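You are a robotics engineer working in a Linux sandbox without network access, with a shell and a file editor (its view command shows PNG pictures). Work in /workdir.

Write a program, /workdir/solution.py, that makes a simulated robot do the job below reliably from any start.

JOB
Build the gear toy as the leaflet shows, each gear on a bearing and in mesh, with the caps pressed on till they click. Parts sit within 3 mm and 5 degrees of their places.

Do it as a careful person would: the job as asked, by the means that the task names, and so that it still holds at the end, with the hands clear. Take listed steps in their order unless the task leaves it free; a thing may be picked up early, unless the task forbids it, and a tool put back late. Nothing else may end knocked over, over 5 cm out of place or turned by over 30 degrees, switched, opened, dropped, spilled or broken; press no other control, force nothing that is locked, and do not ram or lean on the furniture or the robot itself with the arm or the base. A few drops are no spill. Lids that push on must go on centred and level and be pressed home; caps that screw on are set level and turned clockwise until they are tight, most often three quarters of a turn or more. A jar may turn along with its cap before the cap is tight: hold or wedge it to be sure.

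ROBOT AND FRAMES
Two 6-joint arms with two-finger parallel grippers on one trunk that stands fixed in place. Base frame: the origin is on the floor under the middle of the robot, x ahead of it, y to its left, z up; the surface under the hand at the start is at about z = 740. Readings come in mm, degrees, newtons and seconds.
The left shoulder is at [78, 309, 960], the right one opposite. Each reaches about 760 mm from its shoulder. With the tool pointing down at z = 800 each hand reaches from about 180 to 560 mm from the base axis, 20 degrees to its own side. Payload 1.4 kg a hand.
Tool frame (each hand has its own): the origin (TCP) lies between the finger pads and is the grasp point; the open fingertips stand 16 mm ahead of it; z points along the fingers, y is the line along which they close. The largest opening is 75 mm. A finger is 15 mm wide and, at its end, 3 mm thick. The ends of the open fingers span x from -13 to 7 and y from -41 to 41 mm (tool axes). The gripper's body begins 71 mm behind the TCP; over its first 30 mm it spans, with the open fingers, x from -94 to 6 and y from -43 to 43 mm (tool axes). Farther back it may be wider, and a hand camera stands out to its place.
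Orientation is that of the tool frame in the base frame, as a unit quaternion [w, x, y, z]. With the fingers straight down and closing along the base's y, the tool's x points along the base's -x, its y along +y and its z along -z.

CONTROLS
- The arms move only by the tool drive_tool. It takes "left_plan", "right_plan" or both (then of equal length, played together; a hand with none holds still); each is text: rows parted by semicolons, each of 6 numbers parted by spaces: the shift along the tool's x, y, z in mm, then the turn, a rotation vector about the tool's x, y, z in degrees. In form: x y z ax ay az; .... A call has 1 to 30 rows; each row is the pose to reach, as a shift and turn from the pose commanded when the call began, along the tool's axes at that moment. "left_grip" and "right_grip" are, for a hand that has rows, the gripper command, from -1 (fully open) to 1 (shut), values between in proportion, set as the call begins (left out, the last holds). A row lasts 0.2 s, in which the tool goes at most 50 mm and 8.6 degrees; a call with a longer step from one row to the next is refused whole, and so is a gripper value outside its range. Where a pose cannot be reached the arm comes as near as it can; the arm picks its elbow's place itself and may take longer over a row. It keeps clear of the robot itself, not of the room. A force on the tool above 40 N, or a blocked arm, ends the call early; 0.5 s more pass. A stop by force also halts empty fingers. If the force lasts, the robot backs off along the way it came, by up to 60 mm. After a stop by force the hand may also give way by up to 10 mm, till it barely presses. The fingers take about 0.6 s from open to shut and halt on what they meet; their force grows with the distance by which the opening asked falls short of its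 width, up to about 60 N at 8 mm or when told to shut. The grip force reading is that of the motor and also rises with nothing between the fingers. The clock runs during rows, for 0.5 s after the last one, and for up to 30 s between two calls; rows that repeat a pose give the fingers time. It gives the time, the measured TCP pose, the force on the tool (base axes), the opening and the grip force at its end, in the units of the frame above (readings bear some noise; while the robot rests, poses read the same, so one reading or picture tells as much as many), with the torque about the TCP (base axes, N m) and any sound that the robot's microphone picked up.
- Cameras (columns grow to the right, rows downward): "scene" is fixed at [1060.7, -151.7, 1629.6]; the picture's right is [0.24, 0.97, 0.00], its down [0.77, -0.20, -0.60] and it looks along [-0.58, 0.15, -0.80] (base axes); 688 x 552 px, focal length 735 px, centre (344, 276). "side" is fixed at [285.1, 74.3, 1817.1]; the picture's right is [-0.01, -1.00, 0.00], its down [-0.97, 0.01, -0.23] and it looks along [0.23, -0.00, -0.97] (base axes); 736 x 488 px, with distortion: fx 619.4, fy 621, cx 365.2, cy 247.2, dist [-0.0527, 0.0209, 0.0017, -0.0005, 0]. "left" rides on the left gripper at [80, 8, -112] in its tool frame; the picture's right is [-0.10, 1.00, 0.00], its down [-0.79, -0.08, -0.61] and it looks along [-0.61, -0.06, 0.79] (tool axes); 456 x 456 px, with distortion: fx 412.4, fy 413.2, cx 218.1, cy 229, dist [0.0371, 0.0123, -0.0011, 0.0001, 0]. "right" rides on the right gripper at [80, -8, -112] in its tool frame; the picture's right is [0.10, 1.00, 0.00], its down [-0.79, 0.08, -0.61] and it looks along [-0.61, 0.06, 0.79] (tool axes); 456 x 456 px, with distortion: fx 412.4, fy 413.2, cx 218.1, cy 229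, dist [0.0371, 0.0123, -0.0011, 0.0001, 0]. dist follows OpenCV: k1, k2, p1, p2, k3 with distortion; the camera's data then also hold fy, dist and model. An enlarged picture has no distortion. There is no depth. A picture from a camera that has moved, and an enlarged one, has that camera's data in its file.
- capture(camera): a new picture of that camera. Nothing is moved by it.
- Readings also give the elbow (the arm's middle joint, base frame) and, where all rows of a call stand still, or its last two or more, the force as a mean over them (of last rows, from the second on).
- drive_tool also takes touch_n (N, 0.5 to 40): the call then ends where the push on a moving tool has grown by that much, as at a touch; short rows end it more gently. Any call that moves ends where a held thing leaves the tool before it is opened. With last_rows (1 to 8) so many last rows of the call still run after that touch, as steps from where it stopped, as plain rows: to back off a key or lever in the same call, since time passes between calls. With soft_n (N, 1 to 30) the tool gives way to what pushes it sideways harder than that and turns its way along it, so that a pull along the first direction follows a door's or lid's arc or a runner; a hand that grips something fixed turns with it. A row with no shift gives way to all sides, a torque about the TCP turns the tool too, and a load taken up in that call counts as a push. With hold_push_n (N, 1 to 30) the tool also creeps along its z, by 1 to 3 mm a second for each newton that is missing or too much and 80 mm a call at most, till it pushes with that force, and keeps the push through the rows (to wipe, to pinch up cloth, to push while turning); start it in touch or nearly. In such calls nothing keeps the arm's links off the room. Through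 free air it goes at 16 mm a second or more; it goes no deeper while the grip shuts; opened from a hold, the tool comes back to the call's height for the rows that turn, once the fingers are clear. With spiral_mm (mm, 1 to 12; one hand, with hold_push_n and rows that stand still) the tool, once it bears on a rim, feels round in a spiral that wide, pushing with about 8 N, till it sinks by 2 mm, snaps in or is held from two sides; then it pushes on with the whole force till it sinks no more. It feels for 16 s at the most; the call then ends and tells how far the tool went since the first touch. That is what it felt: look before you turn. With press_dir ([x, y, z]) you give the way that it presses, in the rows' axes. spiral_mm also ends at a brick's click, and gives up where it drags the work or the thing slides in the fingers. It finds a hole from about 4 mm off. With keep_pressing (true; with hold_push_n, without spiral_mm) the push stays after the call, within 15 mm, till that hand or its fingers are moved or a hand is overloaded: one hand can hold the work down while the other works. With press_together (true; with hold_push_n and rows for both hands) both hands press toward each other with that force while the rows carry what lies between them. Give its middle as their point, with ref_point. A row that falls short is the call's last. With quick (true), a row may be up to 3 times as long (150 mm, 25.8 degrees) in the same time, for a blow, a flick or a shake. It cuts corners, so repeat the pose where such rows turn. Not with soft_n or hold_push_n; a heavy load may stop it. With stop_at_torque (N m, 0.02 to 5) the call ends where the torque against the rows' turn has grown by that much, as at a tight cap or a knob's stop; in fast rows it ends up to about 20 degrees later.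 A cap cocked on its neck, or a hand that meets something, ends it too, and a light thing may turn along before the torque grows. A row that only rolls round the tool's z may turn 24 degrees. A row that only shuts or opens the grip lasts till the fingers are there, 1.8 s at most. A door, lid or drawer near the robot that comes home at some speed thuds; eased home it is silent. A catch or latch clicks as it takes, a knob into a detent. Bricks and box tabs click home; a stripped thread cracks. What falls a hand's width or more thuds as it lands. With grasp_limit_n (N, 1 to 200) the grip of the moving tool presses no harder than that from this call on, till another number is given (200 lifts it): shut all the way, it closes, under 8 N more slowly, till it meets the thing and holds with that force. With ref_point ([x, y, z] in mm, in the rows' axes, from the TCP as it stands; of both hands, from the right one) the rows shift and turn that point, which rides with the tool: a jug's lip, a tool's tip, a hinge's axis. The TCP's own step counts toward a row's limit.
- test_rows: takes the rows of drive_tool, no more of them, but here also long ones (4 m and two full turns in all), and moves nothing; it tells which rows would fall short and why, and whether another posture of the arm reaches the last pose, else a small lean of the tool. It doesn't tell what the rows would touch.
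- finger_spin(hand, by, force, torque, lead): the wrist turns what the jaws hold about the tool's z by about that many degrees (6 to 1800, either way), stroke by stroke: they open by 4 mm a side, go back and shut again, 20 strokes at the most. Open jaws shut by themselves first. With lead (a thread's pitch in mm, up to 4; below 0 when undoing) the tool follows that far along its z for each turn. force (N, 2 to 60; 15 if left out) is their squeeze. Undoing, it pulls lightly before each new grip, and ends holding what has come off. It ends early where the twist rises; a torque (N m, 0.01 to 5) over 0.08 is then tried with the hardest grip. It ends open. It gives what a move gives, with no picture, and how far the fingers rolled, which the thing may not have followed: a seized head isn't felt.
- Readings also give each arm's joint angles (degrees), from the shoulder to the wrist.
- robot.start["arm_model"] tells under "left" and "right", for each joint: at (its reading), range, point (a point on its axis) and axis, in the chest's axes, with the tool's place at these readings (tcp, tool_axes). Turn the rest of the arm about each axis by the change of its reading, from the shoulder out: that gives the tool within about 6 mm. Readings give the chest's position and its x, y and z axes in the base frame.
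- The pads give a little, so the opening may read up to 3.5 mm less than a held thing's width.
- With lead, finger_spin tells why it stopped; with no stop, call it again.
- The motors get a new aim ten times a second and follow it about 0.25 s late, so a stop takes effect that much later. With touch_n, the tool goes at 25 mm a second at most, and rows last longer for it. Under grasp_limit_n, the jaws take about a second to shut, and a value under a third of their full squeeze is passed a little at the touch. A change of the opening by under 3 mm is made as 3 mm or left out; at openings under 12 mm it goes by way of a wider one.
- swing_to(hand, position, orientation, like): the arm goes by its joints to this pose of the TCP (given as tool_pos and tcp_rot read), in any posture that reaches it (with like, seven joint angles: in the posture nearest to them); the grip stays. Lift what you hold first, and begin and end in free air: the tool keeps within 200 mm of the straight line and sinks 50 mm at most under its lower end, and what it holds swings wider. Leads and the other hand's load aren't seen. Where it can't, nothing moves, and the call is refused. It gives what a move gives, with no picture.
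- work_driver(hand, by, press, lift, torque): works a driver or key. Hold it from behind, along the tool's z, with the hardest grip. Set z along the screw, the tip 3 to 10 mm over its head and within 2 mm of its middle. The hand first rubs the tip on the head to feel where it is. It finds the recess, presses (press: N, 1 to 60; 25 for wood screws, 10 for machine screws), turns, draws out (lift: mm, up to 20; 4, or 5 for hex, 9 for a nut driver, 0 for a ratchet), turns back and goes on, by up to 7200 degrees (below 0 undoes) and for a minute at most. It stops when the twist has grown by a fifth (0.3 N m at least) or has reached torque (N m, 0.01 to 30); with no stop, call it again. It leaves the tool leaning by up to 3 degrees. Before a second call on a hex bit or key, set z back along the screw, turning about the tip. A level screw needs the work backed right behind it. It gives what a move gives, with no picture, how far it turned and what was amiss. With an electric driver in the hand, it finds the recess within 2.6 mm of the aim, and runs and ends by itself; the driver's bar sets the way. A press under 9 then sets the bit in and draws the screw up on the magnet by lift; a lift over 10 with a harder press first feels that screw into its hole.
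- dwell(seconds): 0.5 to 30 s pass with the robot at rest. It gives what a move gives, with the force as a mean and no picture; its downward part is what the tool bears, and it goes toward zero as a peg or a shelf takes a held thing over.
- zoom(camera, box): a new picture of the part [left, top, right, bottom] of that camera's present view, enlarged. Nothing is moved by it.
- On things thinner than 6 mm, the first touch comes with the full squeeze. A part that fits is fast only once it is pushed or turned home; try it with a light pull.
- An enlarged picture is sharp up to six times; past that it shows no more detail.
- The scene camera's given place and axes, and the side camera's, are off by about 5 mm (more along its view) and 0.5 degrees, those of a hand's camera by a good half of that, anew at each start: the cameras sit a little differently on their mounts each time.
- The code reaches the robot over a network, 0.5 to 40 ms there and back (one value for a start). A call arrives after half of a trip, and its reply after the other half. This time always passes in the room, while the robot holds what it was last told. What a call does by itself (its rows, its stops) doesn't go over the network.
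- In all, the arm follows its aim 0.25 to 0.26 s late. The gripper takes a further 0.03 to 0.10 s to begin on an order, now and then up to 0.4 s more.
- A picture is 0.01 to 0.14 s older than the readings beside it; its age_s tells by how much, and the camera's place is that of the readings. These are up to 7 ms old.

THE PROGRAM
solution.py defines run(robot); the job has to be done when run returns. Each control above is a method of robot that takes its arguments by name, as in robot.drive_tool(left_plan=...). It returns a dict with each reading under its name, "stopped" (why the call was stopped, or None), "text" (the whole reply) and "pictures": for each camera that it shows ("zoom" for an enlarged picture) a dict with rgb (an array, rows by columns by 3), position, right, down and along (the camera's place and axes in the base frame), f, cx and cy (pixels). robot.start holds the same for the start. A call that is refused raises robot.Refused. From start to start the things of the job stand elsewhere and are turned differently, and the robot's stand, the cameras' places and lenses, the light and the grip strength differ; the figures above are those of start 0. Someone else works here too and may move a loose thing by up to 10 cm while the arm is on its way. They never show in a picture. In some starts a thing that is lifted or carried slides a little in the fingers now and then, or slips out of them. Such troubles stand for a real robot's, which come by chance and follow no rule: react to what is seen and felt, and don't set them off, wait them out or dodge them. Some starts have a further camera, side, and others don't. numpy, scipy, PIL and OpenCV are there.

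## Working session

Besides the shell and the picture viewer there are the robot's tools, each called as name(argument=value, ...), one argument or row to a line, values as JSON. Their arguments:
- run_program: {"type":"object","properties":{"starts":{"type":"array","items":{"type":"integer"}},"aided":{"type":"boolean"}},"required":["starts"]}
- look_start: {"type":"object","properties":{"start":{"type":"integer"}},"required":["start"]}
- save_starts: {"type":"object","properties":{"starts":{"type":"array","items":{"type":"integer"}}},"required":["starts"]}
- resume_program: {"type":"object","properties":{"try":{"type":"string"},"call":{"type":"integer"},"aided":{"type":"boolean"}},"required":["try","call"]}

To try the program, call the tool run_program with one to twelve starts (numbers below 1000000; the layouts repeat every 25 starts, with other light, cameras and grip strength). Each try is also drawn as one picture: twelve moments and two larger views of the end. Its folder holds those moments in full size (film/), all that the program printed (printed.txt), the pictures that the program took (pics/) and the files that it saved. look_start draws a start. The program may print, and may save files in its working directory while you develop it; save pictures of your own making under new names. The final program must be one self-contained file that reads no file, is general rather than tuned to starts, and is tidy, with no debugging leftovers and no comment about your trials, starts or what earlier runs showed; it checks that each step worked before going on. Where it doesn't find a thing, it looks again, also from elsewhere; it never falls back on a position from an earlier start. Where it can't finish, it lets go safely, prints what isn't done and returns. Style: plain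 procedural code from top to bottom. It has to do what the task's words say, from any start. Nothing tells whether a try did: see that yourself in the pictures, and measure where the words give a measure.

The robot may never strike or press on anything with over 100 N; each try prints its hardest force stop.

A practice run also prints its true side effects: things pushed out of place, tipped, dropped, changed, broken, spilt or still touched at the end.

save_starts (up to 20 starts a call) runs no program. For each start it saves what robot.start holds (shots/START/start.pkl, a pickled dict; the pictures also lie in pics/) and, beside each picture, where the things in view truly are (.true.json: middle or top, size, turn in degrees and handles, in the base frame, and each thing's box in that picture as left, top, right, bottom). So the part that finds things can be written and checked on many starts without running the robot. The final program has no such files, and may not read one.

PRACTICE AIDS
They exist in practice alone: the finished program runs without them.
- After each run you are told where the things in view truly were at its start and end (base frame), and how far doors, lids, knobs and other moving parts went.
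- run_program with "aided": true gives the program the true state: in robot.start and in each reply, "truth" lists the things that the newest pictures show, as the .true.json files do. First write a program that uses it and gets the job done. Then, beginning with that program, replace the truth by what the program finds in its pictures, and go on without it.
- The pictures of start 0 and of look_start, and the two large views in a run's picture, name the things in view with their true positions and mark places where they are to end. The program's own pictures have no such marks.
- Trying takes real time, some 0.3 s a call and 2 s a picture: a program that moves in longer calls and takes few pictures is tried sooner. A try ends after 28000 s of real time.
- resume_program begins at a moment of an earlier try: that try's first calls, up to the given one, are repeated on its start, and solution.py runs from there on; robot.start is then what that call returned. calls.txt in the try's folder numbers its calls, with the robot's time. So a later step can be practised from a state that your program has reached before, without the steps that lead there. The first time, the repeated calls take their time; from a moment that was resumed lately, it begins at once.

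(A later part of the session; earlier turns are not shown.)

```bash
cd /workdir && cat kin.py shapes.py t3.py t5.py t6.py solution.py
```

```text
import numpy as np,pickle
from scipy.spatial.transform import Rotation as Rot
def rot(a,deg):
    a=np.asarray(a,float);a=a/np.linalg.norm(a);t=np.radians(deg)
    K=np.array([[0,-a[2],a[1]],[a[2],0,-a[0]],[-a[1],a[0],0]])
    return np.eye(3)+np.sin(t)*K+(1-np.cos(t))*K@K
J=[0,1,3,4,5,6]
class Arm:
    def __init__(s,start,hand):
        m=start['arm_model'][hand]
        s.at=np.array(m['at'])[J];s.rng=np.array(m['range'])[J]
        s.pt=np.array(m['point'])[J]+start['chest position'];s.ax=np.array(m['axis'])[J]
        s.tcp=np.array(m['tcp'])+start['chest position'];s.R0=np.array(m['tool_axes']).T
        s.R0=Rot.from_matrix(s.R0).as_matrix()
    def fk(s,q):
        R=np.eye(3);t=np.zeros(3);P=[];A=[]
        for i in range(6):
            P.append(R@s.pt[i]+t);A.append(R@s.ax[i])
            r=rot(s.ax[i],q[i]-s.at[i])
            t=t+R@(s.pt[i]-r@s.pt[i]);R=R@r
        return R@s.tcp+t,R@s.R0,np.array(P),np.array(A)
    def ik(s,p,R,q=None):
        q=s.at.copy() if q is None else np.array(q,float)
        for it in range(60):
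            p0,R0,P,A=s.fk(q)
            e=np.r_[p-p0,200*Rot.from_matrix(R@R0.T).as_rotvec()]
            n=np.linalg.norm(e)
            if n<0.05: break
            Jm=np.r_[np.cross(A,p0-P).T,200*A.T]
            d=np.degrees(np.linalg.solve(Jm.T@Jm+(4+n)*np.eye(6),Jm.T@e))
            d*=min(1,20/np.abs(d).max())
            q=np.clip(q+d,s.rng[:,0],s.rng[:,1])
        return q,n
def ori(yaw,pitch):
    return rot([0,0,1],yaw)@rot([0,1,0],-pitch)@np.diag([-1.,1,-1])
from vis import *
def spacer_shape(g):
    h=g['h']/2;r=g['r'];c=g['c']
    return dict(rings=[(0,0,r,s*(h-c),1) for s in (-1,1)]+[(0,0,r-g['c2'],s*h,.4) for s in (-1,1)]+[(0,0,g['bore'],s*(h-g['c3']),1) for s in (-1,1)],tubes=[(0,0,r,c-h,h-c,1.5)],solids=[(0,0,r,c-h,h-g['c3']-.1 if 0 else h-c)])
def bearing_shape(g):
    h=g['h']/2;r=g['r'];c=g['c']
    return dict(rings=[x for s in (-1,1) for x in [(0,0,r,s*(h-c),1),(0,0,g['r1'],s*h,1),(0,0,g['r2'],s*(h-g['z2']),1),(0,0,g['bore'],s*(h-g['z3']),.7)]],tubes=[(0,0,r,c-h,h-c,1.5)],solids=[(0,0,r,c-h,h-max(c,g['z2'],g['z3'])*0-.9)])
def cap_shape(g):
    h=g['h']/2;r=g['r'];c=g['c']
    return dict(rings=[(0,0,g['r0'],-h+g['c0'],1),(0,0,r,h-c,1),(0,0,g['top'],h,1)],tubes=[(0,0,g['r1'],-h+g['c0'],h-c,1.5)],solids=[(0,0,r-.1,-h+g['c0'],h-c),(0,0,g['top'],0,h)])
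def teeth(n,prof,z0,z1,ph,w,low):
    L=[]
    for k in range(n):
        a=np.radians(ph+k*360/n);c,s=np.cos(a),np.sin(a)
        for sg in (-1,1):
            O=[(r*c-sg*y*s,r*s+sg*y*c) for r,y in prof]
            L+=[(O[i]+(z1,),O[i+1]+(z1,),w) for i in range(len(O)-1)]
            if low: L.append((O[0]+(z0,),O[-1]+(z0,),w*low))
        L.append(((prof[-1][0]*c,prof[-1][0]*s,z0),(prof[-1][0]*c,prof[-1][0]*s,z1),w*.5))
    return L
def gear_shape(g,crank=False):
    z0=-13;zt=z0+g['tz'];zd=z0+g['dz']
    sh=dict(rings=[(0,0,g['root'],zd,1),(0,0,g['bore'],13-g['bz'],2)],tubes=[],solids=[(0,0,g['root'],z0,zt-.1),(0,0,g['hub'],z0,12.2)])
    sh['lines']=teeth(22,[(g['root'],g['w0']),(g['r1'],g['w1']),(g['tip'],g['w2'])],z0+g['b'],zt,0,1,.5)
    if crank:
        sh['rings']+=[(0,0,g['hub'],13-g['hc'],1),(0,0,g['hub'],zd,.5),(g['hx'],g['hy'],g['hr'],g['ht']-1.5,1),(g['hx'],g['hy'],g['hr2'],g['ht'],1),(g['hx'],g['hy'],g['hr0'],zd,1)]
        sh['tubes']+=[(0,0,g['hub'],zd,13-g['hc'],1),(g['hx'],g['hy'],g['hr'],g['ht']-13,g['ht']-1.5,1),(g['hx'],g['hy'],g['hr0'],zd,zd+12,1)]
        sh['solids']+=[(g['hx'],g['hy'],g['hr0'],zd,g['ht']),(g['hx'],g['hy'],g['hr'],g['ht']-13,g['ht']-1.5)]
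    else:
        sh['lines']+=teeth(10,[(g['hub'],g['v0']),(g['p1'],g['v1']),(g['ptip'],g['v2'])],zd,13-g['pz'],g['ph'],1,0)
        sh['solids'].append((0,0,g['hub']+3,z0,9))
    return sh
from vis import *
from mont import *
from scipy.spatial import ConvexHull
def base_shape(g):
    sh=dict(rings=[],tubes=[],lines=[],solids=[],hulls=[])
    for i in range(5):
        x,y,h=(i-2)*g['dx'],g['dy']*(1 if i%2 else -1),g['h0']+i*g['dh']
        sh['rings']+=[(x,g['doty'],g['dotr'],g['top']+0.1,1.5),(x,y,g['tipr'],h,1.5),(x,y,g['r'],h-g['ch'],1),(x,y,g['colr'],g['top']+g['colh'],.5)]
        sh['tubes'].append((x,y,g['r'],g['top']+g['colh'],h-g['ch'],1));sh['solids'].append((x,y,g['r'],g['top'],h-g['ch']))
        sh['solids'].append((x,y,g['tipr'],g['top'],h))
    a,b,c=g['a'],g['b'],g['c'];O=[]
    for k,(sx,sy) in enumerate([(1,1),(-1,1),(-1,-1),(1,-1)]):
        for t in np.radians(k*90+np.linspace(0,90,5)): O.append((sx*(a-c)+c*np.cos(t),sy*(b-c)+c*np.sin(t)))
    for z in (g['bot'],g['top']-g['bev']):
        for i in range(20): sh['lines'].append((O[i]+(z,),O[(i+1)%20]+(z,),1))
    sh['hulls'].append(np.unique(ConvexHull([o+(z,) for o in O for z in (g['bot'],g['top']-g['bev'])]).equations.round(5),axis=0))
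    return sh
G=dict(dx=35.5,dy=10.25,h0=52.6,dh=11.35,doty=-40,dotr=5,top=16,bot=2,tipr=2.7,r=4,ch=2.5,colr=7.5,colh=1,a=108,b=48,c=12,bev=0.3)
def fingers(v):
    pass
def find(v,sh,T0,others=()):
    eye=v['T'][:3,3];d=T0[:3,3]-eye
    A=np.zeros((6,6));A[:3,:3]=np.eye(3);A[3:,3:]=np.eye(3);A[:3,3:]=np.radians(np.cross(np.eye(3),d).T)
    info=inv(A@np.diag([10,10,10,4,4,4.])**2@A.T)
    S=visible(v,sh,T0,others);best=None
    if len(S[0])<20: return T0,0,info
    for s in shifts(v,T0,S,0.13*v['f'],3.0):
        u=project(v,T0[:3,3]);R=turn(np.degrees(np.cross(ray(v,u),ray(v,u+s))))
        T=pose(eye+R@d,R@T0[:3,:3])
        r=refine([v],sh,T,T0,info,others,(16,12,10,7,5,3,2.5,2))
        if best is None or r[1]>best[1]: best=r
    return best
if __name__=='__main__':
    import time
    L=pickle.load(open('runs/004_start25/log.pkl','rb'));sh=base_shape(G);T0=pose([560,-14,749],turn([0,0,91]));ims=[]
    for l in [l for l in L if l['tag']=='far'][::6]:
        v=make_view(l['pics'][0]);t=time.time();T,sc,_=find(v,sh,T0);print(round(sc,2),offset(T,T0).round(1),time.time()-t)
        v=make_view(l['pics'][1]);T,sc,_=refine([v],sh,T,T,np.eye(6)*.1);print('   ',round(sc,2),offset(T,T0).round(1))
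        ims.append(draw(v,sh,T))
    mont(ims[:6],3,'m1.png',0.75)
from t3 import *
import t3
G.update({'dy': 10.23, 'h0': 54.1, 'dh': 11, 'doty': -39.64, 'dotr': 5.22, 'bot': 3.56, 'tipr': 2.58, 'r': 3.84, 'ch': 2.18, 'colr': 8.2, 'colh': 1.16, 'a': 109.24, 'b': 48.91, 'c': 13.5, 'bev': 0.44})
if __name__=='__main__':
  T0=pose([560,-14,749],turn([0,0,91]));sh=base_shape(G)
  out={}
  for run in ('0','25','50'):
    L=pickle.load(open(f'runs/004_start{run}/log.pkl','rb'));o=[];prev=None
    for l in L:
        v=make_view(l['pics'][0])
        if l['tag']=='small': T,sc,info=refine([v],sh,v['T']@inv(prev[0])@prev[1] if False else prev[1],T0,np.eye(6)*1e-3,(),(12,10,7,5,3,2.5,2,2))
        else: T,sc,info=find(v,sh,T0)
        if len(l['pics'])>1:
            v2=make_view(l['pics'][1]);v['T']=v2['T']
            T,sc,info=refine([v,v2],sh,T,T,np.eye(6)*1e-3,(),(3,3,2,2))
        prev=v['T'],T
        o.append(dict(tag=l['tag'],h=l['h'],r=l['r'],cam=v['T'],T=T,sc=sc,info=info,p=l['p']))
    print(run,np.round([x['sc'] for x in o],2)[:24]);out[run]=o
    del L
  pickle.dump(out,open('cal.pkl','wb'))
from kin import *
from vis import *
from scipy.optimize import least_squares
np.set_printoptions(precision=2,suppress=True,linewidth=170)
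s=pickle.load(open('shots/0/start.pkl','rb'));out=pickle.load(open('cal.pkl','rb'))
B=pose([560,-14,749],turn([0,0,91]))
def grav(a,q):
    p,R,P,A=a.fk(q);C=[(P[1]+P[2])/2,(P[2]+P[3])/2,P[4],P[5],p+R@[-44,0,-90]];m=[1.4,1.0,.4,.35,.8];first=[1,2,3,4,5]
    return np.array([sum(A[j]@np.cross((C[k]-P[j])/1000,[0,0,-9.8*m[k]]) for k in range(5) if first[k]>=j) for j in range(6)])
for run in out:
  for h in ('right','left'):
    a=Arm(s,h);sp=make_view(s['pictures'][h]);M=inv(pose(a.tcp,a.R0))@sp['T']
    D=[]
    for o in out[run]:
        if o['h']!=h or o['tag']!='far' or o['sc']<.5: continue
        Tt=o['cam']@inv(M);q,_=a.ik(Tt[:3,3],Tt[:3,:3],np.array(o['r'][h+'_joint angles'])[J]);D.append((q,grav(a,q),inv(o['cam'])@o['T']))
    for mode in (0,1,2):
        def res(x,raw=False):
            r=[]
            for q,g,X in D:
                p,R,_,_=a.fk(q+x[:6]+(mode>0)*x[18:24]*g+(mode>1)*x[24:30]*np.tanh(g/.1));cam=pose(p,R)@M@nudged(np.eye(4),x[6:12])
                r.append(offset(cam@X,nudged(B,x[12:18])))
            r=np.array(r)
            if raw: return r
            return np.r_[(r/[1,1,1,.25,.25,.25]).ravel(),x/np.r_[[3]*6,3,3,3,.4,.4,.4,.5,.5,.3,.01,.01,.4,[1]*12]]
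        f=least_squares(res,np.zeros(30),loss='soft_l1');x=f.x
        print(run,h,len(D),'mode',mode,'rms',res(x,True).std(0),'off',x[:6],*(('comp',x[18:24]) if mode else ()),*(('bl',x[24:],'mount',x[6:12]) if mode>1 else ()))
import numpy as np,time,os,pickle,sys
sys.path.insert(0,'/workdir')
from kin import *
from vis import *
def run(robot):
    log=[];A={h:Arm(robot.start,h) for h in ('left','right')}
    OFF={'right':np.array([-.7,0,.3,-1.05,-1.7,1.4]),'left':np.array([.25,.4,0,2.05,.68,0])}
    def swing(h,p,R):
        a=A[h];q,n=a.ik(np.array(p,float),R)
        if n>1: return None
        p,R,_,_=a.fk(q-OFF[h])
        try: robot.swing_to(hand=h,position=[float(x) for x in p],orientation=list(Rot.from_matrix(R).as_quat(scalar_first=True)))
        except robot.Refused as e: print('refused',h,p,e);return None
        r=robot.dwell(seconds=.5)
        q=np.array(r[h+'_joint angles'])[J];p,R,_,_=a.fk(q+OFF[h]);p0,R0,_,_=a.fk(q)
        return r,pose(p,R),pose(p,R)@inv(pose(p0,R0))
    def shot(cam,v,P,half):
        u=project(v,P);s=max(half*v['f']/depth(v,P),38 if cam!='scene' else 57)
        s=min(s,220);u=np.clip(u,s+1,np.array(v['rgb'].shape[1::-1])-s-1)
        return robot.zoom(camera=cam,box=[int(u[0]-s),int(u[1]-s),int(u[0]+s),int(u[1]+s)])['pictures']['zoom']
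    V={c:make_view(p) for c,p in robot.start['pictures'].items()}
    M={h:inv(pose(A[h].tcp,A[h].R0))@V[h]['T'] for h in A}
    home={'left':[250,430,1000],'right':[250,-430,1000]}
    for h in home: swing(h,home[h],ori(0,0))
    things=[('right','green',[499,-339,765],24),('right','bearing',[550,-250,760],17),('right','cap',[418,-144,756],16),('left','gear',[540,240,762],37),('left','crank',[414,289,768],37),('left','ogear',[417,180,762],37)]
    for h,name,P,half in things:
        P=np.array(P,float);rad=np.degrees(np.arctan2(P[1]-(300 if h=='left' else -300),P[0]-60))
        for yaw,pitch,back in ((0,-15,60),(50,0,50),(-50,5,50),(0,25,45),(40,35,45),(-35,35,45),(0,44,60)):
            R=ori(rad+yaw,pitch);o=swing(h,P-R[:,2]*back+R[:,0]*(half-15)+[0,0,22],R)
            if o is None: continue
            r,T,E=o;v=dict(V[h],T=T@M[h]);pic=shot(h,v,P,half)
            log.append(dict(name=name,h=h,P=P,pic=pic,E=E,T=T))
        swing(h,home[h],ori(0,0))
        log.append(dict(name=name,h='scene',P=P,pic=shot('scene',V['scene'],P,half),E=np.eye(4)))
    # gripper views
    P=np.array([400,-150,960.]);eye=V['scene']['T'][:3,3];d=unit(P-eye)
    for g in (-1,0.4,1):
        r=robot.drive_tool(right_plan='0 0 0 0 0 0;0 0 0 0 0 0',right_grip=g,left_plan='0 0 0 0 0 0;0 0 0 0 0 0',left_grip=g)
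        for h in home: log.append(dict(name='own',h=h,w=r[h+'_grip_width'],pic=robot.zoom(camera=h,box=[0,0,456,456])['pictures']['zoom'],pic2=robot.zoom(camera=h,box=[100,120,340,360])['pictures']['zoom']))
        if g==1: break
        for k,(ax,sg) in enumerate(((1,1),(0,-1),(2,-1),(0,1))):
            best=None
            for a in range(0,360,15):
                u=rot(d,a)@unit(np.cross(d,[0,0,1]));C=[None]*3;C[ax]=sg*d;C[(ax+1)%3]=u;C[(ax+2)%3]=np.cross(sg*d,u);R=np.array(C).T
                q,n=A['right'].ik(P,R);c=np.abs((q-A['right'].rng.mean(1))/np.ptp(A['right'].rng,axis=1))[3:].max()
                if n<1 and (best is None or c<best[0]): best=c,R
            if best is None: print('none',k);continue
            o=swing('right',P,best[1])
            if o is None: continue
            r,T,E=o
            log.append(dict(name='grip',k=k,w=r['right_grip_width'],T=T,pic=shot('scene',V['scene'],apply(T,[-10,0,-70]),130),pic2=shot('scene',V['scene'],apply(T,[-10,0,-20]),55)))
        swing('right',home['right'],ori(0,0))
    pickle.dump(log,open('log.pkl','wb'))
```

View /workdir/start0/pics/000_scene.png

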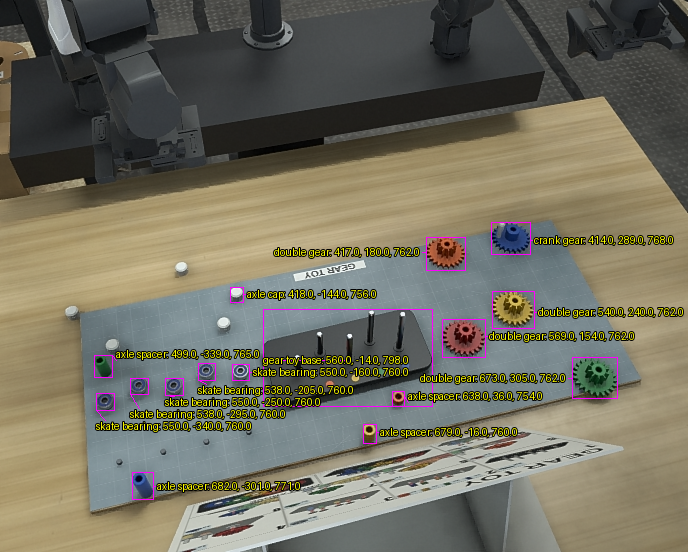

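```bash
cd /workdir && cat mont.py && ls shots shots/0 shots/0/pics runs runs/006_start0 && python3 -c "
import json
d=json.load(open([__import__('glob').glob('shots/0/pics/*scene*.true.json')][0][0]))
print(json.dumps(d)[:3000])
"; python3 -c "
import pickle
s=pickle.load(open('/workdir/shots/0/start.pkl','rb'))
print(s.keys()); print(s['arm_model']); print({k:(v if k!='rgb' else v.shape) for k,v in s['pictures']['right'].items()})
"
```

```text
import sys,pickle,numpy as np
from PIL import Image
def mont(ims,cols,out,scale=1):
    ims=[Image.fromarray(i) if isinstance(i,np.ndarray) else i for i in ims]
    if scale!=1: ims=[i.resize((int(i.width*scale),int(i.height*scale)),Image.LANCZOS) for i in ims]
    w=max(i.width for i in ims);h=max(i.height for i in ims)
    rows=(len(ims)+cols-1)//cols
    M=Image.new('RGB',(w*cols,h*rows))
    for k,i in enumerate(ims): M.paste(i,((k%cols)*w,(k//cols)*h))
    M.save(out)
runs:
002_start0
003_start0
004_start0
004_start25
004_start50
005_start0
006_start0

runs/006_start0:
calls.txt
film
film.png
log.pkl
pics
printed.txt
solution.py

shots:
0
1
10
11
12
2
3
4
5
6
7
8
9

shots/0:
pics
start.pkl

shots/0/pics:
000_left.json
000_left.png
000_left.true.json
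000_right.json
000_right.png
000_right.true.json
000_scene.json
000_scene.png
000_scene.true.json
000_side.json
000_side.png
000_side.true.json
{"time_s": 0.0, "things": [{"name": "gear toy base", "centre": [560.0, -14.0, 798.0], "size": [216.0, 96.0, 98.0], "yaw": 91.0, "tilt": 0, "foot_top_z": [749.0, 847.0], "box": [263, 309, 432, 406]}, {"name": "skate bearing", "centre": [550.0, -160.0, 760.0], "size": [22.0, 22.0, 7.0], "yaw": -90.0, "tilt": 0, "foot_top_z": [757.0, 764.0], "box": [232, 364, 249, 380]}, {"name": "double gear", "centre": [569.0, 154.0, 762.0], "size": [59.0, 59.0, 26.0], "yaw": 170.0, "tilt": 0, "foot_top_z": [749.0, 775.0], "box": [442, 319, 485, 357]}, {"name": "axle spacer", "centre": [638.0, 36.0, 754.0], "size": [16.0, 16.0, 11.0], "yaw": -97.0, "tilt": 0, "foot_top_z": [749.0, 760.0], "box": [392, 391, 404, 406]}, {"name": "skate bearing", "centre": [538.0, -205.0, 760.0], "size": [22.0, 22.0, 7.0], "yaw": -90.0, "tilt": 0, "foot_top_z": [757.0, 764.0], "box": [198, 363, 215, 380]}, {"name": "double gear", "centre": [417.0, 180.0, 762.0], "size": [59.0, 59.0, 26.0], "yaw": -9.0, "tilt": 0, "foot_top_z": [749.0, 775.0], "box": [426, 237, 465, 270]}, {"name": "axle spacer", "centre": [679.0, -16.0, 760.0], "size": [16.0, 16.0, 22.0], "yaw": -139.0, "tilt": 0, "foot_top_z": [749.0, 771.0], "box": [363, 424, 376, 443]}, {"name": "skate bearing", "centre": [550.0, -250.0, 760.0], "size": [22.0, 22.0, 7.0], "yaw": -90.0, "tilt": 0, "foot_top_z": [757.0, 764.0], "box": [165, 378, 183, 395]}, {"name": "double gear", "centre": [540.0, 240.0, 762.0], "size": [59.0, 59.0, 26.0], "yaw": -16.0, "tilt": 0, "foot_top_z": [749.0, 775.0], "box": [492, 291, 534, 328]}, {"name": "axle spacer", "centre": [499.0, -339.0, 765.0], "size": [16.0, 16.0, 33.0], "yaw":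 -53.0, "tilt": 0, "foot_top_z": [749.0, 782.0], "box": [94, 355, 112, 377]}, {"name": "skate bearing", "centre": [538.0, -295.0, 760.0], "size": [22.0, 22.0, 7.0], "yaw": -90.0, "tilt": 0, "foot_top_z": [757.0, 764.0], "box": [130, 378, 148, 394]}, {"name": "double gear", "centre": [673.0, 305.0, 762.0], "size": [59.0, 59.0, 26.0], "yaw": -134.0, "tilt": 0, "foot_top_z": [749.0, 775.0], "box": [572, 357, 617, 398]}, {"name": "axle spacer", "centre": [682.0, -301.0, 771.0], "size": [16.0, 16.0, 44.0], "yaw": 97.0, "tilt": 0, "foot_top_z": [749.0, 793.0], "box": [132, 472, 153, 499]}, {"name": "skate bearing", "centre": [550.0, -340.0, 760.0], "size": [22.0, 22.0, 7.0], "yaw": -90.0, "tilt": 0, "foot_top_z": [757.0, 764.0], "box": [96, 393, 114, 410]}, {"name": "crank gear", "centre": [414.0, 289.0, 768.0], "size": [59.0, 59.0, 38.0], "yaw": -106.0, "tilt": 0, "foot_top_z": [749.0, 787.0], "box": [491, 222, 530, 254]}, {"name": "axle cap", "centre": [418.0, -144.0, 756.0], "size": [18.0, 18.0, 14.0], "yaw": 6.0, "tilt": 0, "foot_top_z": [749.0, 763.0], "box": [230, 287, 243, 302]}]}
dict_keys(['stopped', 'text', 't', 'left_tool_pos', 'left_tcp_rot', 'left_force', 'left_torque', 'left_grip_width', 'left_finger_force', 'left_joint angles', 'left_elbow', 'right_tool_pos', 'right_tcp_rot', 'right_force', 'right_torque', 'right_grip_width', 'right_finger_force', 'right_joint angles', 'right_elbow', 'chest position', 'chest axes', 'pictures', 'arm_model'])
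{'left': {'at': [-26.36, 4.99, 0.0, 96.25, 78.75, 90.57, -26.11], 'range': [[-148.0, 173.0], [-88.0, 118.0], [0.0, 0.0], [2.0, 175.0], [-88.0, 88.0], [2.0, 178.0], [-118.0, 118.0]], 'point': [[60.0, 300.0, -40.9], [77.9, 308.9, 0.0], [77.9, 308.9, 0.0], [98.5, 319.1, 263.0], [324.3, 430.9, 274.1], [359.7, 448.5, 200.1], [324.2, 431.3, 164.8]], 'axis': [[0.0, 0.0, -1.0], [-0.444, 0.896, 0.0], [0.0, 0.0, 0.0], [-0.444, 0.896, 0.0], [-0.444, 0.896, 0.0], [0.896, 0.444, 0.0003], [0.0041, -0.009, 1.0]], 'slides': [False, False, False, False, False, False, False], 'tcp': [279.6, 432.3, 34.0], 'tool_axes': [[-1.0, -0.0044, 0.0041], [-0.0044, 1.0, 0.0091], [-0.0041, 0.009, -1.0]]}, 'right': {'at': [15.59, 12.55, 0.0, 92.66, 74.71, 89.64, 15.26], 'range': [[-148.0, 173.0], [-88.0, 118.0], [0.0, 0.0], [2.0, 175.0], [-88.0, 88.0], [2.0, 178.0], [-118.0, 118.0]], 'point': [[60.0, -300.0, -40.9], [79.3, -294.6, 0.0], [79.3, -294.6, 0.0], [134.5, -279.2, 257.7], [377.4, -211.4, 251.3], [415.5, -200.8, 177.4], [377.5, -211.2, 142.0]], 'axis': [[0.0, 0.0, 1.0], [-0.2688, 0.9632, 0.0], [0.0, 0.0, 0.0], [-0.2688, 0.9632, 0.0], [-0.2688, 0.9632, 0.0], [-0.9632, -0.2688, -0.0015], [-0.0002, 0.0064, -1.0]], 'slides': [False, False, False, False, False, False, False], 'tcp': [333.5, -210.6, 11.0], 'tool_axes': [[-1.0, -0.0058, 0.0002], [-0.0058, 1.0, 0.0064], [-0.0002, 0.0064, -1.0]]}}
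{'position': array([ 252.7, -220.1, 1082.8]), 'right': array([-0.1021,  0.9947,  0.0062]), 'down': array([0.7869, 0.0769, 0.6124]), 'along': array([ 0.6087,  0.0674, -0.7906]), 'f': 412.4, 'cx': 218.1, 'cy': 229.0, 'fy': 413.2, 'dist': array([ 0.0371,  0.0123, -0.0011,  0.0001,  0.    ]), 'model': 'radial', 'age_s': 0.047, 'rgb': (456, 456, 3)}
```

```bash
cd /workdir && cat runs/004_start0/solution.py | sed -n 1,80p; grep -c . runs/004_start0/calls.txt; python3 -c "
import pickle
o=pickle.load(open('cal.pkl','rb'))
x=[l for l in o['0'] if l['tag']=='small']
print(len(x)); print(x[3]['r']); print(x[3]['p'])
"
```

```text
import numpy as np,time,os,pickle
from scipy.spatial.transform import Rotation as Rot
def rot(a,deg): return Rot.from_rotvec(np.array(a,float)*np.radians(deg)).as_matrix()
def ori(yaw,pitch): return rot([0,0,1],yaw)@rot([0,1,0],-pitch)@np.diag([-1.,1,-1])
def run(robot):
    log=[]
    rng=np.random.default_rng(0)
    def swing(h,p,R): return robot.swing_to(hand=h,position=[float(x) for x in p],orientation=list(Rot.from_matrix(R).as_quat(scalar_first=True)))
    def rec(tag,h,r,p,R,boxes=([0,0,456,456],)):
        pics=[robot.zoom(camera=h,box=b)['pictures']['zoom'] for b in boxes]
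        log.append(dict(tag=tag,h=h,r={k:v for k,v in r.items() if k not in('text','pictures')},p=p.copy(),R=R.copy(),pics=pics))
    B=np.array([560,-14,780.])
    home={'left':[250,430,1000],'right':[250,-430,1000]}
    for h,sg in (('right',-1),('left',1)):
        swing('right',home['right'],ori(0,0));swing('left',home['left'],ori(0,0))
        n=0
        while n<22:
            p=np.array([rng.uniform(300,540),sg*rng.uniform(-100,330),rng.uniform(890,1000)])
            d=B-p;yaw=np.degrees(np.arctan2(d[1],d[0]))+rng.uniform(-12,12)
            el=np.degrees(np.arctan2(np.hypot(d[0],d[1])+120,-d[2]+70))
            pitch=el-37.5+rng.uniform(8,20)
            if pitch>48 or np.hypot(p[0]-60,p[1]-sg*300)>450+3.5*pitch: continue
            R=ori(yaw,pitch)
            try: r=swing(h,p,R)
            except robot.Refused as e: print('ref',p,yaw,pitch,e);continue
            n+=1
            rec('far',h,r,p,R,([0,0,456,456],[114,0,342,228]))
        if h=='right':
            p=np.array([470,-80,890.]);R=ori(30,30);r=swing(h,p,R);rec('small0',h,r,p,R,([114,0,342,228],))
            for ax in range(3):
                for s in (0.5,0.5,1,1,2,-0.5,-0.5,-1,-1,-2,-2,2):
                    d=np.zeros(3);d[ax]=s;dt=R.T@d
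                    r=robot.drive_tool(right_plan='%.3f %.3f %.3f 0 0 0'%tuple(dt));p=p+d
                    print(ax,s,np.round(np.array(r['right_tool_pos'])-p,1),r['right_force'],r['t'])
                    rec('small',h,r,p,R,([114,0,342,228],))
    pickle.dump(log,open('log.pkl','wb'))
210
36
{'stopped': None, 't': 34.4, 'left_tool_pos': [250.3, 430.4, 1000.0], 'left_tcp_rot': [0.0, -0.001, 1.0, 0.001], 'left_force': [1.0, 0.6, -0.3], 'left_torque': [0.01, -0.01, -0.04], 'left_grip_width': 75.1, 'left_finger_force': 0.1, 'left_joint angles': [-29.0, -0.8, 0.0, 100.9, 79.9, 90.1, -28.9], 'left_elbow': [74.0, 307.9, 1224.1], 'right_tool_pos': [471.7, -79.5, 890.7], 'right_tcp_rot': [0.25, -0.253, 0.932, 0.07], 'right_force': [-3.9, -1.7, 0.3], 'right_torque': [-0.04, 0.02, 0.02], 'right_grip_width': 75.1, 'right_finger_force': 0.0, 'right_joint angles': [27.9, 27.8, 0.0, 92.7, 29.4, 88.5, -2.1], 'right_elbow': [187.0, -232.9, 1192.9], "right joints allow a turn about the tool's z of": [120.0, -120.0], 'chest position': [0.0, 0.0, 960.0], 'chest axes': [[1.0, 0.0, 0.0], [0.0, 1.0, 0.0], [0.0, 0.0, 1.0]]}
[473. -80. 890.]
```

```bash
mkdir -p /workdir/src && cd /workdir && cat > src/a_math.py <<'EOF'
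"""Builds the gear toy: spacers, bearings, gears and caps go onto the five axles in the leaflet's order."""
import cv2
import numpy as np
from scipy.optimize import least_squares
from scipy.spatial import ConvexHull
from scipy.spatial.transform import Rotation

cv2.setNumThreads(1)
inv = np.linalg.inv
norm = np.linalg.norm
UP = np.array([0.0, 0.0, 1.0])
HANDS = ("right", "left")


# ---------------------------------------------------------------- poses (4 x 4, mm and degrees)

def turn(vector):
    return Rotation.from_rotvec(np.radians(np.asarray(vector, float))).as_matrix()


def turn_of(R):
    return np.degrees(Rotation.from_matrix(R).as_rotvec())


def euler(order, *angles):
    return Rotation.from_euler(order, np.stack(np.broadcast_arrays(*angles), -1), degrees=True).as_matrix()


def pose(p=(0, 0, 0), R=np.eye(3)):
    p = np.asarray(p, float)
    T = np.zeros(np.broadcast_shapes(p.shape[:-1], R.shape[:-2]) + (4, 4))
    T[..., :3, :3], T[..., :3, 3], T[..., 3, 3] = R, p, 1
    return T


def apply(T, P):
    return np.asarray(P, float) @ np.swapaxes(T[..., :3, :3], -1, -2) + (T[:3, 3] if T.ndim == 2 else T[:, None, :3, 3])


def unit(v):
    return v / np.maximum(norm(v, axis=-1, keepdims=True), 1e-9)


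def wrap(angle, period=360.0):
    return (angle + period / 2) % period - period / 2


def nudged(T, x):
    """T shifted by x[:3] and turned about its origin by x[3:], both along the base's axes."""
    return pose(T[:3, 3] + x[:3], turn(x[3:]) @ T[:3, :3])


def shifted(T, d):
    return pose(T[..., :3, 3] + d, T[..., :3, :3])


def offset(T, T0):
    return np.concatenate([T[..., :3, 3] - T0[..., :3, 3], turn_of(T[..., :3, :3] @ np.swapaxes(T0[..., :3, :3], -1, -2))], -1)


def turn_between(a, b):
    """The least rotation that takes the unit vector a to b."""
    axis = np.cross(a, b)
    return turn(unit(axis) * np.degrees(np.arctan2(norm(axis), a @ b)))


def heading(v):
    return np.degrees(np.arctan2(v[..., 1], v[..., 0]))


def lean(T):
    return np.degrees(np.arccos(np.clip(T[..., 2, 2], -1, 1)))


def facing(yaw, pitch, roll=0.0):
    """Tool orientation: straight down at pitch 0; a positive pitch swings the fingers out toward the heading yaw."""
    return euler("ZYZ", yaw, 180.0 - np.asarray(pitch), roll)
EOF
cat > src/b_arm.py <<'EOF'
# ---------------------------------------------------------------- the arms' geometry

LINK_TO_TOOL = np.array([[0.0, 0, 1], [0, 1, 0], [-1, 0, 0]])
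USED_JOINTS = [0, 1, 3, 4, 5, 6]


def arm_from_model(start, hand):
    """Link lengths and limits, with the joints counted as: swing, three bends (downward), side bend, roll."""
    model, chest = start["arm_model"][hand], np.array(start["chest position"], float)
    at, span, point, axis = (np.array(model[k], float)[USED_JOINTS] for k in ("at", "range", "point", "axis"))
    point += chest
    tool = pose(model["tcp"] + chest, Rotation.from_matrix(np.array(model["tool_axes"]).T).as_matrix())
    wrist = point[4] + axis[4] * ((point[5] - point[4]) @ axis[4])
    arm = dict(hand=hand, foot=np.r_[point[0, :2], point[1, 2]], shoulder=norm(point[1, :2] - point[0, :2]),
               links=norm(np.diff([point[1], point[2], point[3], wrist], axis=0), axis=1),
               tip=(tool[:3, 3] - wrist) @ tool[:3, :3], limits=np.tile([-360.0, 360.0], (6, 1)))
    q = inverse(arm, tool)[0]
    side = euler("ZY", q[0], q[1:4].sum())
    arm["sign"] = np.sign((axis * [UP, side[:, 1], side[:, 1], side[:, 1], side[:, 2], tool[:3, 2]]).sum(1))
    arm["zero"] = q - arm["sign"] * at
    arm["limits"] = np.sort(span * arm["sign"][:, None] + arm["zero"][:, None], axis=1)
    return arm


def forward(arm, q):
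    bends = np.radians(np.cumsum(q[..., 1:4], -1))
    out, swing = arm["shoulder"] + np.cos(bends) @ arm["links"], np.radians(q[..., 0])
    wrist = arm["foot"] + np.stack([out * np.cos(swing), out * np.sin(swing), -np.sin(bends) @ arm["links"]], -1)
    R = euler("z", q[..., 0]) @ euler("YZX", q[..., 1:4].sum(-1), q[..., 4], q[..., 5]) @ LINK_TO_TOOL
    return pose(wrist + R @ arm["tip"], R)


def inverse(arm, T):
    """Joint angles for tool poses, and the margin (mm of reach or degrees of a joint) that they leave."""
    wrist = T[..., :3, 3] - T[..., :3, :3] @ arm["tip"] - arm["foot"]
    swing = heading(wrist)
    M = euler("z", -swing) @ T[..., :3, :3] @ LINK_TO_TOOL.T
    last = np.arctan2(-M[..., 2, 0], M[..., 0, 0])
    a, b, c = arm["links"]
    out, down = norm(wrist[..., :2], axis=-1) - arm["shoulder"] - c * np.cos(last), -wrist[..., 2] - c * np.sin(last)
    span = np.hypot(out, down)
    elbow = np.arccos(np.clip((span ** 2 - a * a - b * b) / (2 * a * b), -1, 1))
    first = np.arctan2(down, out) - np.arctan2(b * np.sin(elbow), a + b * np.cos(elbow))
    q = np.stack([swing, *np.degrees([first, elbow, last - first - elbow, np.arcsin(np.clip(M[..., 1, 0], -1, 1)),
                                      np.arctan2(-M[..., 1, 2], M[..., 1, 1])])], -1)
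    return q, np.minimum(a + b - span, np.minimum(q - arm["limits"][:, 0], arm["limits"][:, 1] - q).min(-1))
EOF
cat > t10.py <<'EOF'
exec(open('src/a_math.py').read());exec(open('src/b_arm.py').read())
import pickle
np.set_printoptions(precision=2,suppress=True,linewidth=170)
for n in (0,5,9):
    s=pickle.load(open(f'shots/{n}/start.pkl','rb'))
    for h in HANDS:
        a=arm_from_model(s,h);print(a['foot'],a['shoulder'].round(1),a['links'],a['tip'],a['sign'],a['zero'],a['limits'].ravel())
s=pickle.load(open(f'shots/0/start.pkl','rb'));o=pickle.load(open('cal.pkl','rb'))
def rd(r,h): return pose(r[h+'_tool_pos'],Rotation.from_quat(r[h+'_tcp_rot'],scalar_first=True).as_matrix())
E=[]
for l in o['0']:
    h=l['h'];a=arm_from_model(s,h);q=np.array(l['r'][h+'_joint angles'])[USED_JOINTS]*a['sign']+a['zero']
    E.append(offset(forward(a,q),rd(l['r'],h)))
print(np.mean(E,0),np.std(E,0))
a=arm_from_model(s,'right');prev=None
for l in o['0']:
    if l['tag'].startswith('small'):
        qc=inverse(a,pose(l['p'],facing(30,30)))[0];q=np.array(l['r']['right_joint angles'])[USED_JOINTS]*a['sign']+a['zero']
        qm=inverse(a,rd(l['r'],'right'))[0]
        if prev is not None: print('dq',(qc-prev)[:5],'err',(qm-qc),np.array(l['r']['right_tool_pos'])-l['p'])
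        prev=qc
EOF
python3 t10.py
```

```text
Traceback (most recent call last):
  File "/workdir/t10.py", line 7, in <module>
    a=arm_from_model(s,h);print(a['foot'],a['shoulder'].round(1),a['links'],a['tip'],a['sign'],a['zero'],a['limits'].ravel())
  File "<string>", line 17, in arm_from_model
  File "<string>", line 44, in inverse
ValueError: all input arrays must have the same shape
```

```bash
cd /workdir && python3 - <<'EOF'
s=open('src/a_math.py').read()
old=s[s.index('def euler'):s.index('def pose')]
new='''def euler(order, *angles):
    """Turns about the named axes, each riding on the one before; the angles may be arrays."""
    R = np.eye(3)
    for name, angle in zip(order, angles):
        K, a = np.cross(np.eye(3), np.eye(3)["XYZ".index(name)]), np.radians(angle)[..., None, None]
        R = R @ (np.eye(3) + np.sin(a) * K + (1 - np.cos(a)) * (K @ K))
    return R


'''
open('src/a_math.py','w').write(s.replace(old,new))
s=open('src/b_arm.py').read().replace('euler("z"','euler("Z"')
open('src/b_arm.py','w').write(s)
EOF
python3 t10.py
```

```text
[  60. -300.  960.] 20.0 [264.   252.27  73.96] [ 43.97  -0.01 166.35] [ 1.  1.  1.  1. -1.  1.] [  0.   -90.02 -13.74  13.75  90.    -0.  ] [-148.    173.   -178.02   27.98  -11.74  161.26  -74.25  101.75  -88.     88.   -118.    118.  ]
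[ 60. 300. 960.] 20.0 [264.   252.21  74.01] [ 44.06   0.01 166.28] [-1.  1.  1.  1.  1. -1.] [ -0.   -89.98 -13.78  13.76 -90.    -0.  ] [-173.    148.   -177.98   28.02  -11.78  161.22  -74.24  101.76  -88.     88.   -118.    118.  ]
[  59.9 -300.1  960. ] 20.0 [264.04 252.23  74.  ] [ 44.04   0.06 166.32] [ 1.  1.  1.  1. -1.  1.] [ -0.01 -89.98 -13.77  13.76  90.    -0.02] [-148.01  172.99 -177.98   28.02  -11.77  161.23  -74.24  101.76  -88.     88.   -118.02  117.98]
[ 59.9 299.9 960. ] 20.0 [264.04 252.26  74.01] [ 44.01  -0.02 166.29] [-1.  1.  1.  1.  1. -1.] [  0.   -90.   -13.76  13.75 -90.     0.  ] [-173.    148.   -178.     28.    -11.76  161.24  -74.25  101.75  -88.     88.   -118.    118.  ]
[  59.9 -299.9  959.9] 20.0 [263.96 252.23  73.97] [ 44.02   0.08 166.39] [ 1.  1.  1.  1. -1.  1.] [ -0.01 -89.99 -13.78  13.77  90.    -0.  ] [-148.01  172.99 -177.99   28.01  -11.78  161.22  -74.23  101.77  -88.     88.   -118.    118.  ]
[ 59.9 300.1 959.9] 20.0 [264.02 252.25  74.  ] [ 44.03   0.02 166.26] [-1.  1.  1.  1.  1. -1.] [ -0.   -90.01 -13.73  13.74 -90.     0.  ] [-173.    148.   -178.01   27.99  -11.73  161.27  -74.26  101.74  -88.     88.   -118.    118.  ]
[ 0.03  0.12  0.04  0.   -0.01 -0.01] [0.21 0.25 0.29 0.06 0.06 0.05]
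dq [-0.03  0.09 -0.14  0.05  0.02] err [ 0.01 -0.22  0.05  0.21  0.5  -0.46] [-1.3  0.6  1.1]
dq [-0.03  0.09 -0.14  0.05  0.02] err [-0.04 -0.12 -0.02  0.18  0.49 -0.4 ] [-0.8  0.5  0.8]
dq [-0.06  0.19 -0.28  0.1   0.03] err [-0.02 -0.15  0.24 -0.05  0.48 -0.38] [-1.2  0.4 -0.1]
dq [-0.06  0.19 -0.28  0.1   0.03] err [ 0.   -0.3   0.31 -0.09  0.42 -0.26] [-1.3  0.5  0.7]
dq [-0.13  0.38 -0.57  0.2   0.06] err [-0.   -0.25  0.55 -0.39  0.39 -0.16] [-1.4  0.4 -0.6]
dq [ 0.03 -0.09  0.14 -0.05 -0.02] err [-0.06 -0.09  0.21 -0.21  0.42 -0.21] [-0.4  0.4 -0.2]
dq [ 0.03 -0.09  0.14 -0.05 -0.02] err [ 0.02 -0.08  0.16 -0.27  0.39 -0.25] [-0.2  1.1  0.1]
dq [ 0.06 -0.19  0.28 -0.1  -0.03] err [ 0.12  0.1   0.07 -0.11  0.31 -0.29] [-0.8  1.4 -1. ]
dq [ 0.06 -0.19  0.28 -0.1  -0.03] err [ 0.1   0.06  0.2  -0.1   0.34 -0.3 ] [-1.4  1.  -1.5]
dq [ 0.13 -0.37  0.56 -0.19 -0.06] err [-0.11 -0.06  0.46 -0.11  0.57 -0.42] [-1.9 -0.5 -1.9]
dq [ 0.13 -0.37  0.56 -0.19 -0.06] err [-0.08  0.02  0.17  0.23  0.47 -0.42] [-1.8 -0.5 -1.4]
dq [-0.13  0.37 -0.56  0.19  0.06] err [-0.04 -0.1   0.1   0.16  0.38 -0.31] [-1.2  0.   0. ]
dq [ 0.06  0.05 -0.07  0.02 -0.03] err [-0.08 -0.15  0.06  0.02  0.49 -0.44] [-0.4  0.3  0.8]
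dq [ 0.06  0.05 -0.07  0.02 -0.03] err [-0.1  -0.22  0.16 -0.01  0.5  -0.46] [-0.6  0.   0.8]
dq [ 0.12  0.1  -0.15  0.05 -0.06] err [-0.22 -0.32  0.31 -0.06  0.56 -0.56] [-0.6 -1.   0.8]
dq [ 0.12  0.1  -0.15  0.05 -0.06] err [-0.15 -0.27  0.23 -0.14  0.5  -0.5 ] [-0.2 -0.3  1. ]
dq [ 0.24  0.2  -0.3   0.1  -0.12] err [-0.11 -0.2   0.17 -0.29  0.46 -0.5 ] [0.4 0.3 1. ]
dq [-0.06 -0.05  0.08 -0.03  0.03] err [-0.09 -0.16  0.12 -0.27  0.45 -0.49] [0.5 0.5 1. ]
dq [-0.06 -0.05  0.08 -0.03  0.03] err [-0.03 -0.11  0.04 -0.25  0.42 -0.43] [0.5 1.  1. ]
dq [-0.12 -0.1   0.15 -0.05  0.06] err [-0.05  0.03 -0.09  0.01  0.33 -0.33] [0.2 0.5 0.3]
dq [-0.12 -0.1   0.15 -0.05  0.06] err [-0.16  0.07  0.27 -0.16  0.38 -0.18] [-0.6 -0.7 -1.8]
dq [-0.24 -0.2   0.3  -0.1   0.12] err [-0.06  0.13  0.12 -0.08  0.33 -0.09] [-0.6  0.1 -1.6]
dq [-0.24 -0.2   0.3  -0.09  0.12] err [ 0.03  0.15 -0.07  0.02  0.08  0.19] [-0.2  0.6 -0.8]
dq [ 0.24  0.2  -0.3   0.09 -0.12] err [-0.01 -0.03  0.28 -0.06  0.19 -0.07] [-1.3 -0.2 -1.3]
dq [ 0.   -0.03 -0.07  0.1   0.  ] err [-0.01  0.01  0.35 -0.16  0.19 -0.07] [-1.3 -0.2 -1.8]
dq [ 0.   -0.03 -0.07  0.1   0.  ] err [ 0.03  0.02  0.37 -0.3   0.15 -0.05] [-1.   0.2 -1.8]
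dq [ 0.   -0.06 -0.14  0.21  0.  ] err [ 0.15  0.05  0.37 -0.47  0.17  0.08] [-1.   1.5 -1.8]
dq [ 0.   -0.06 -0.14  0.21  0.  ] err [ 0.07  0.03  0.52 -0.63  0.22 -0.02] [-0.8  0.9 -2.3]
dq [ 0.   -0.12 -0.29  0.41  0.  ] err [ 0.06  0.17  0.43 -0.67  0.22 -0.03] [-0.3  1.1 -2.8]
dq [ 0.    0.03  0.07 -0.1   0.  ] err [ 0.06  0.14  0.36 -0.57  0.22 -0.03] [-0.3  1.1 -2.3]
dq [ 0.    0.03  0.07 -0.1   0.  ] err [-0.05  0.14  0.09 -0.28  0.24  0.01] [ 0.3  0.5 -1.2]
dq [ 0.    0.06  0.14 -0.21  0.  ] err [-0.05  0.07 -0.07 -0.06  0.24  0.01] [ 0.3  0.5 -0.1]
dq [ 0.    0.06  0.14 -0.21  0.  ] err [-0.   -0.12  0.2   0.    0.14  0.03] [-1.  -0.1 -0.2]
dq [ 0.    0.13  0.28 -0.41  0.  ] err [ 0.03 -0.13 -0.02  0.21  0.25 -0.01] [-1.   0.6  0.8]
dq [ 0.    0.13  0.28 -0.41  0.  ] err [-0.1  -0.25  0.05  0.15  0.29 -0.13] [-0.5 -0.3  1.4]
dq [ 0.   -0.13 -0.28  0.41  0.  ] err [-0.14 -0.1   0.25 -0.19  0.29 -0.06] [-0.2 -0.5 -0.3]
```

```bash
cd /workdir && cat > exp1.py <<'EOF'
import os,pickle
np.set_printoptions(precision=1,suppress=True,linewidth=170)
def run(robot):
    A={h:arm_from_model(robot.start,h) for h in HANDS}
    OFF={'right':np.array([-.7,0,.3,-1.05,-1.7,1.4])*A['right']['sign'],'left':np.array([.25,.4,0,2.05,.68,0])*A['left']['sign']}
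    last={}
    def rd(r,h): return pose(r[h+'_tool_pos'],Rotation.from_quat(r[h+'_tcp_rot'],scalar_first=True).as_matrix())
    def nominal(h,T):
        q,m=inverse(A[h],T);return forward(A[h],q-OFF[h])
    def swing(h,T):
        T=nominal(h,T);r=robot.swing_to(hand=h,position=T[:3,3].tolist(),orientation=Rotation.from_matrix(T[:3,:3]).as_quat(scalar_first=True).tolist());last[h]=T;return r
    def line(h,T,step=20,nom=False,**kw):
        T=T if nom else nominal(h,T);D=inv(last[h])@T;x=np.r_[D[:3,3],turn_of(D[:3,:3])];n=int(max(1,np.ceil(norm(x[:3])/step),np.ceil(norm(x[3:])/6)))
        t=robot.drive_tool(**{h+'_plan':';'.join(' '.join('%.3f'%v for v in x*(k+1)/n) for k in range(n))},**kw);last[h]=T
        print(t['t'],T[:3,3],offset(rd(t,h),T),np.array(t[h+'_force']),t['stopped'],t[h+'_grip_width'],t[h+'_joint angles'][3]);return t
    which=int(os.getcwd().split('start')[-1])
    swing('left',pose([250,430,1000],facing(0,0)))
    if which==0:
        P=np.array([570.2,-14,790.]);R=facing(29,32)
        swing('right',pose(P+[0,0,130],R));line('right',pose(P+[0,0,70],R),right_grip=0.45);robot.zoom(camera='right',box=[0,0,456,456])
        line('right',pose(P+[0,0,25],R),step=8,touch_n=15);robot.zoom(camera='right',box=[0,0,456,456])
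        line('right',pose(P+[0,0,25],R),right_grip=1);robot.zoom(camera='right',box=[0,0,456,456])
        for k in range(1,6):
            line('right',pose(P+[-22*k,0,25],R),step=5)
        robot.zoom(camera='right',box=[0,0,456,456])
        line('right',pose(P+[-110,0,25],R),right_grip=0.45);line('right',pose(P+[-110,0,130],R))
    else:
        R=facing(0,45);swing('right',pose([690,-200,830],facing(9,45)));R=facing(9,45);u=np.array([np.cos(np.radians(9)),np.sin(np.radians(9)),0])
        swing('right',pose([60,-300,830]+620*u,R))
        for rad in (640,650,660,665,670,673,676,680,690,670,660,640):
            T=pose([60,-300,830]+rad*u,R);print(rad,inverse(A['right'],T)[1].round(1),end=' ');line('right',T,nom=True,step=10)
        for rad in (660,666,670):
            try:
                T=pose([60,-300,830]+rad*u,R);r=swing('right',T);print('swing',rad,offset(rd(r,'right'),last['right']),r['right_joint angles'])
            except robot.Refused as e: print(e)
    robot.capture(camera='scene')
EOF
cat src/a_math.py src/b_arm.py exp1.py > solution.py
```

```text
(no output)
```

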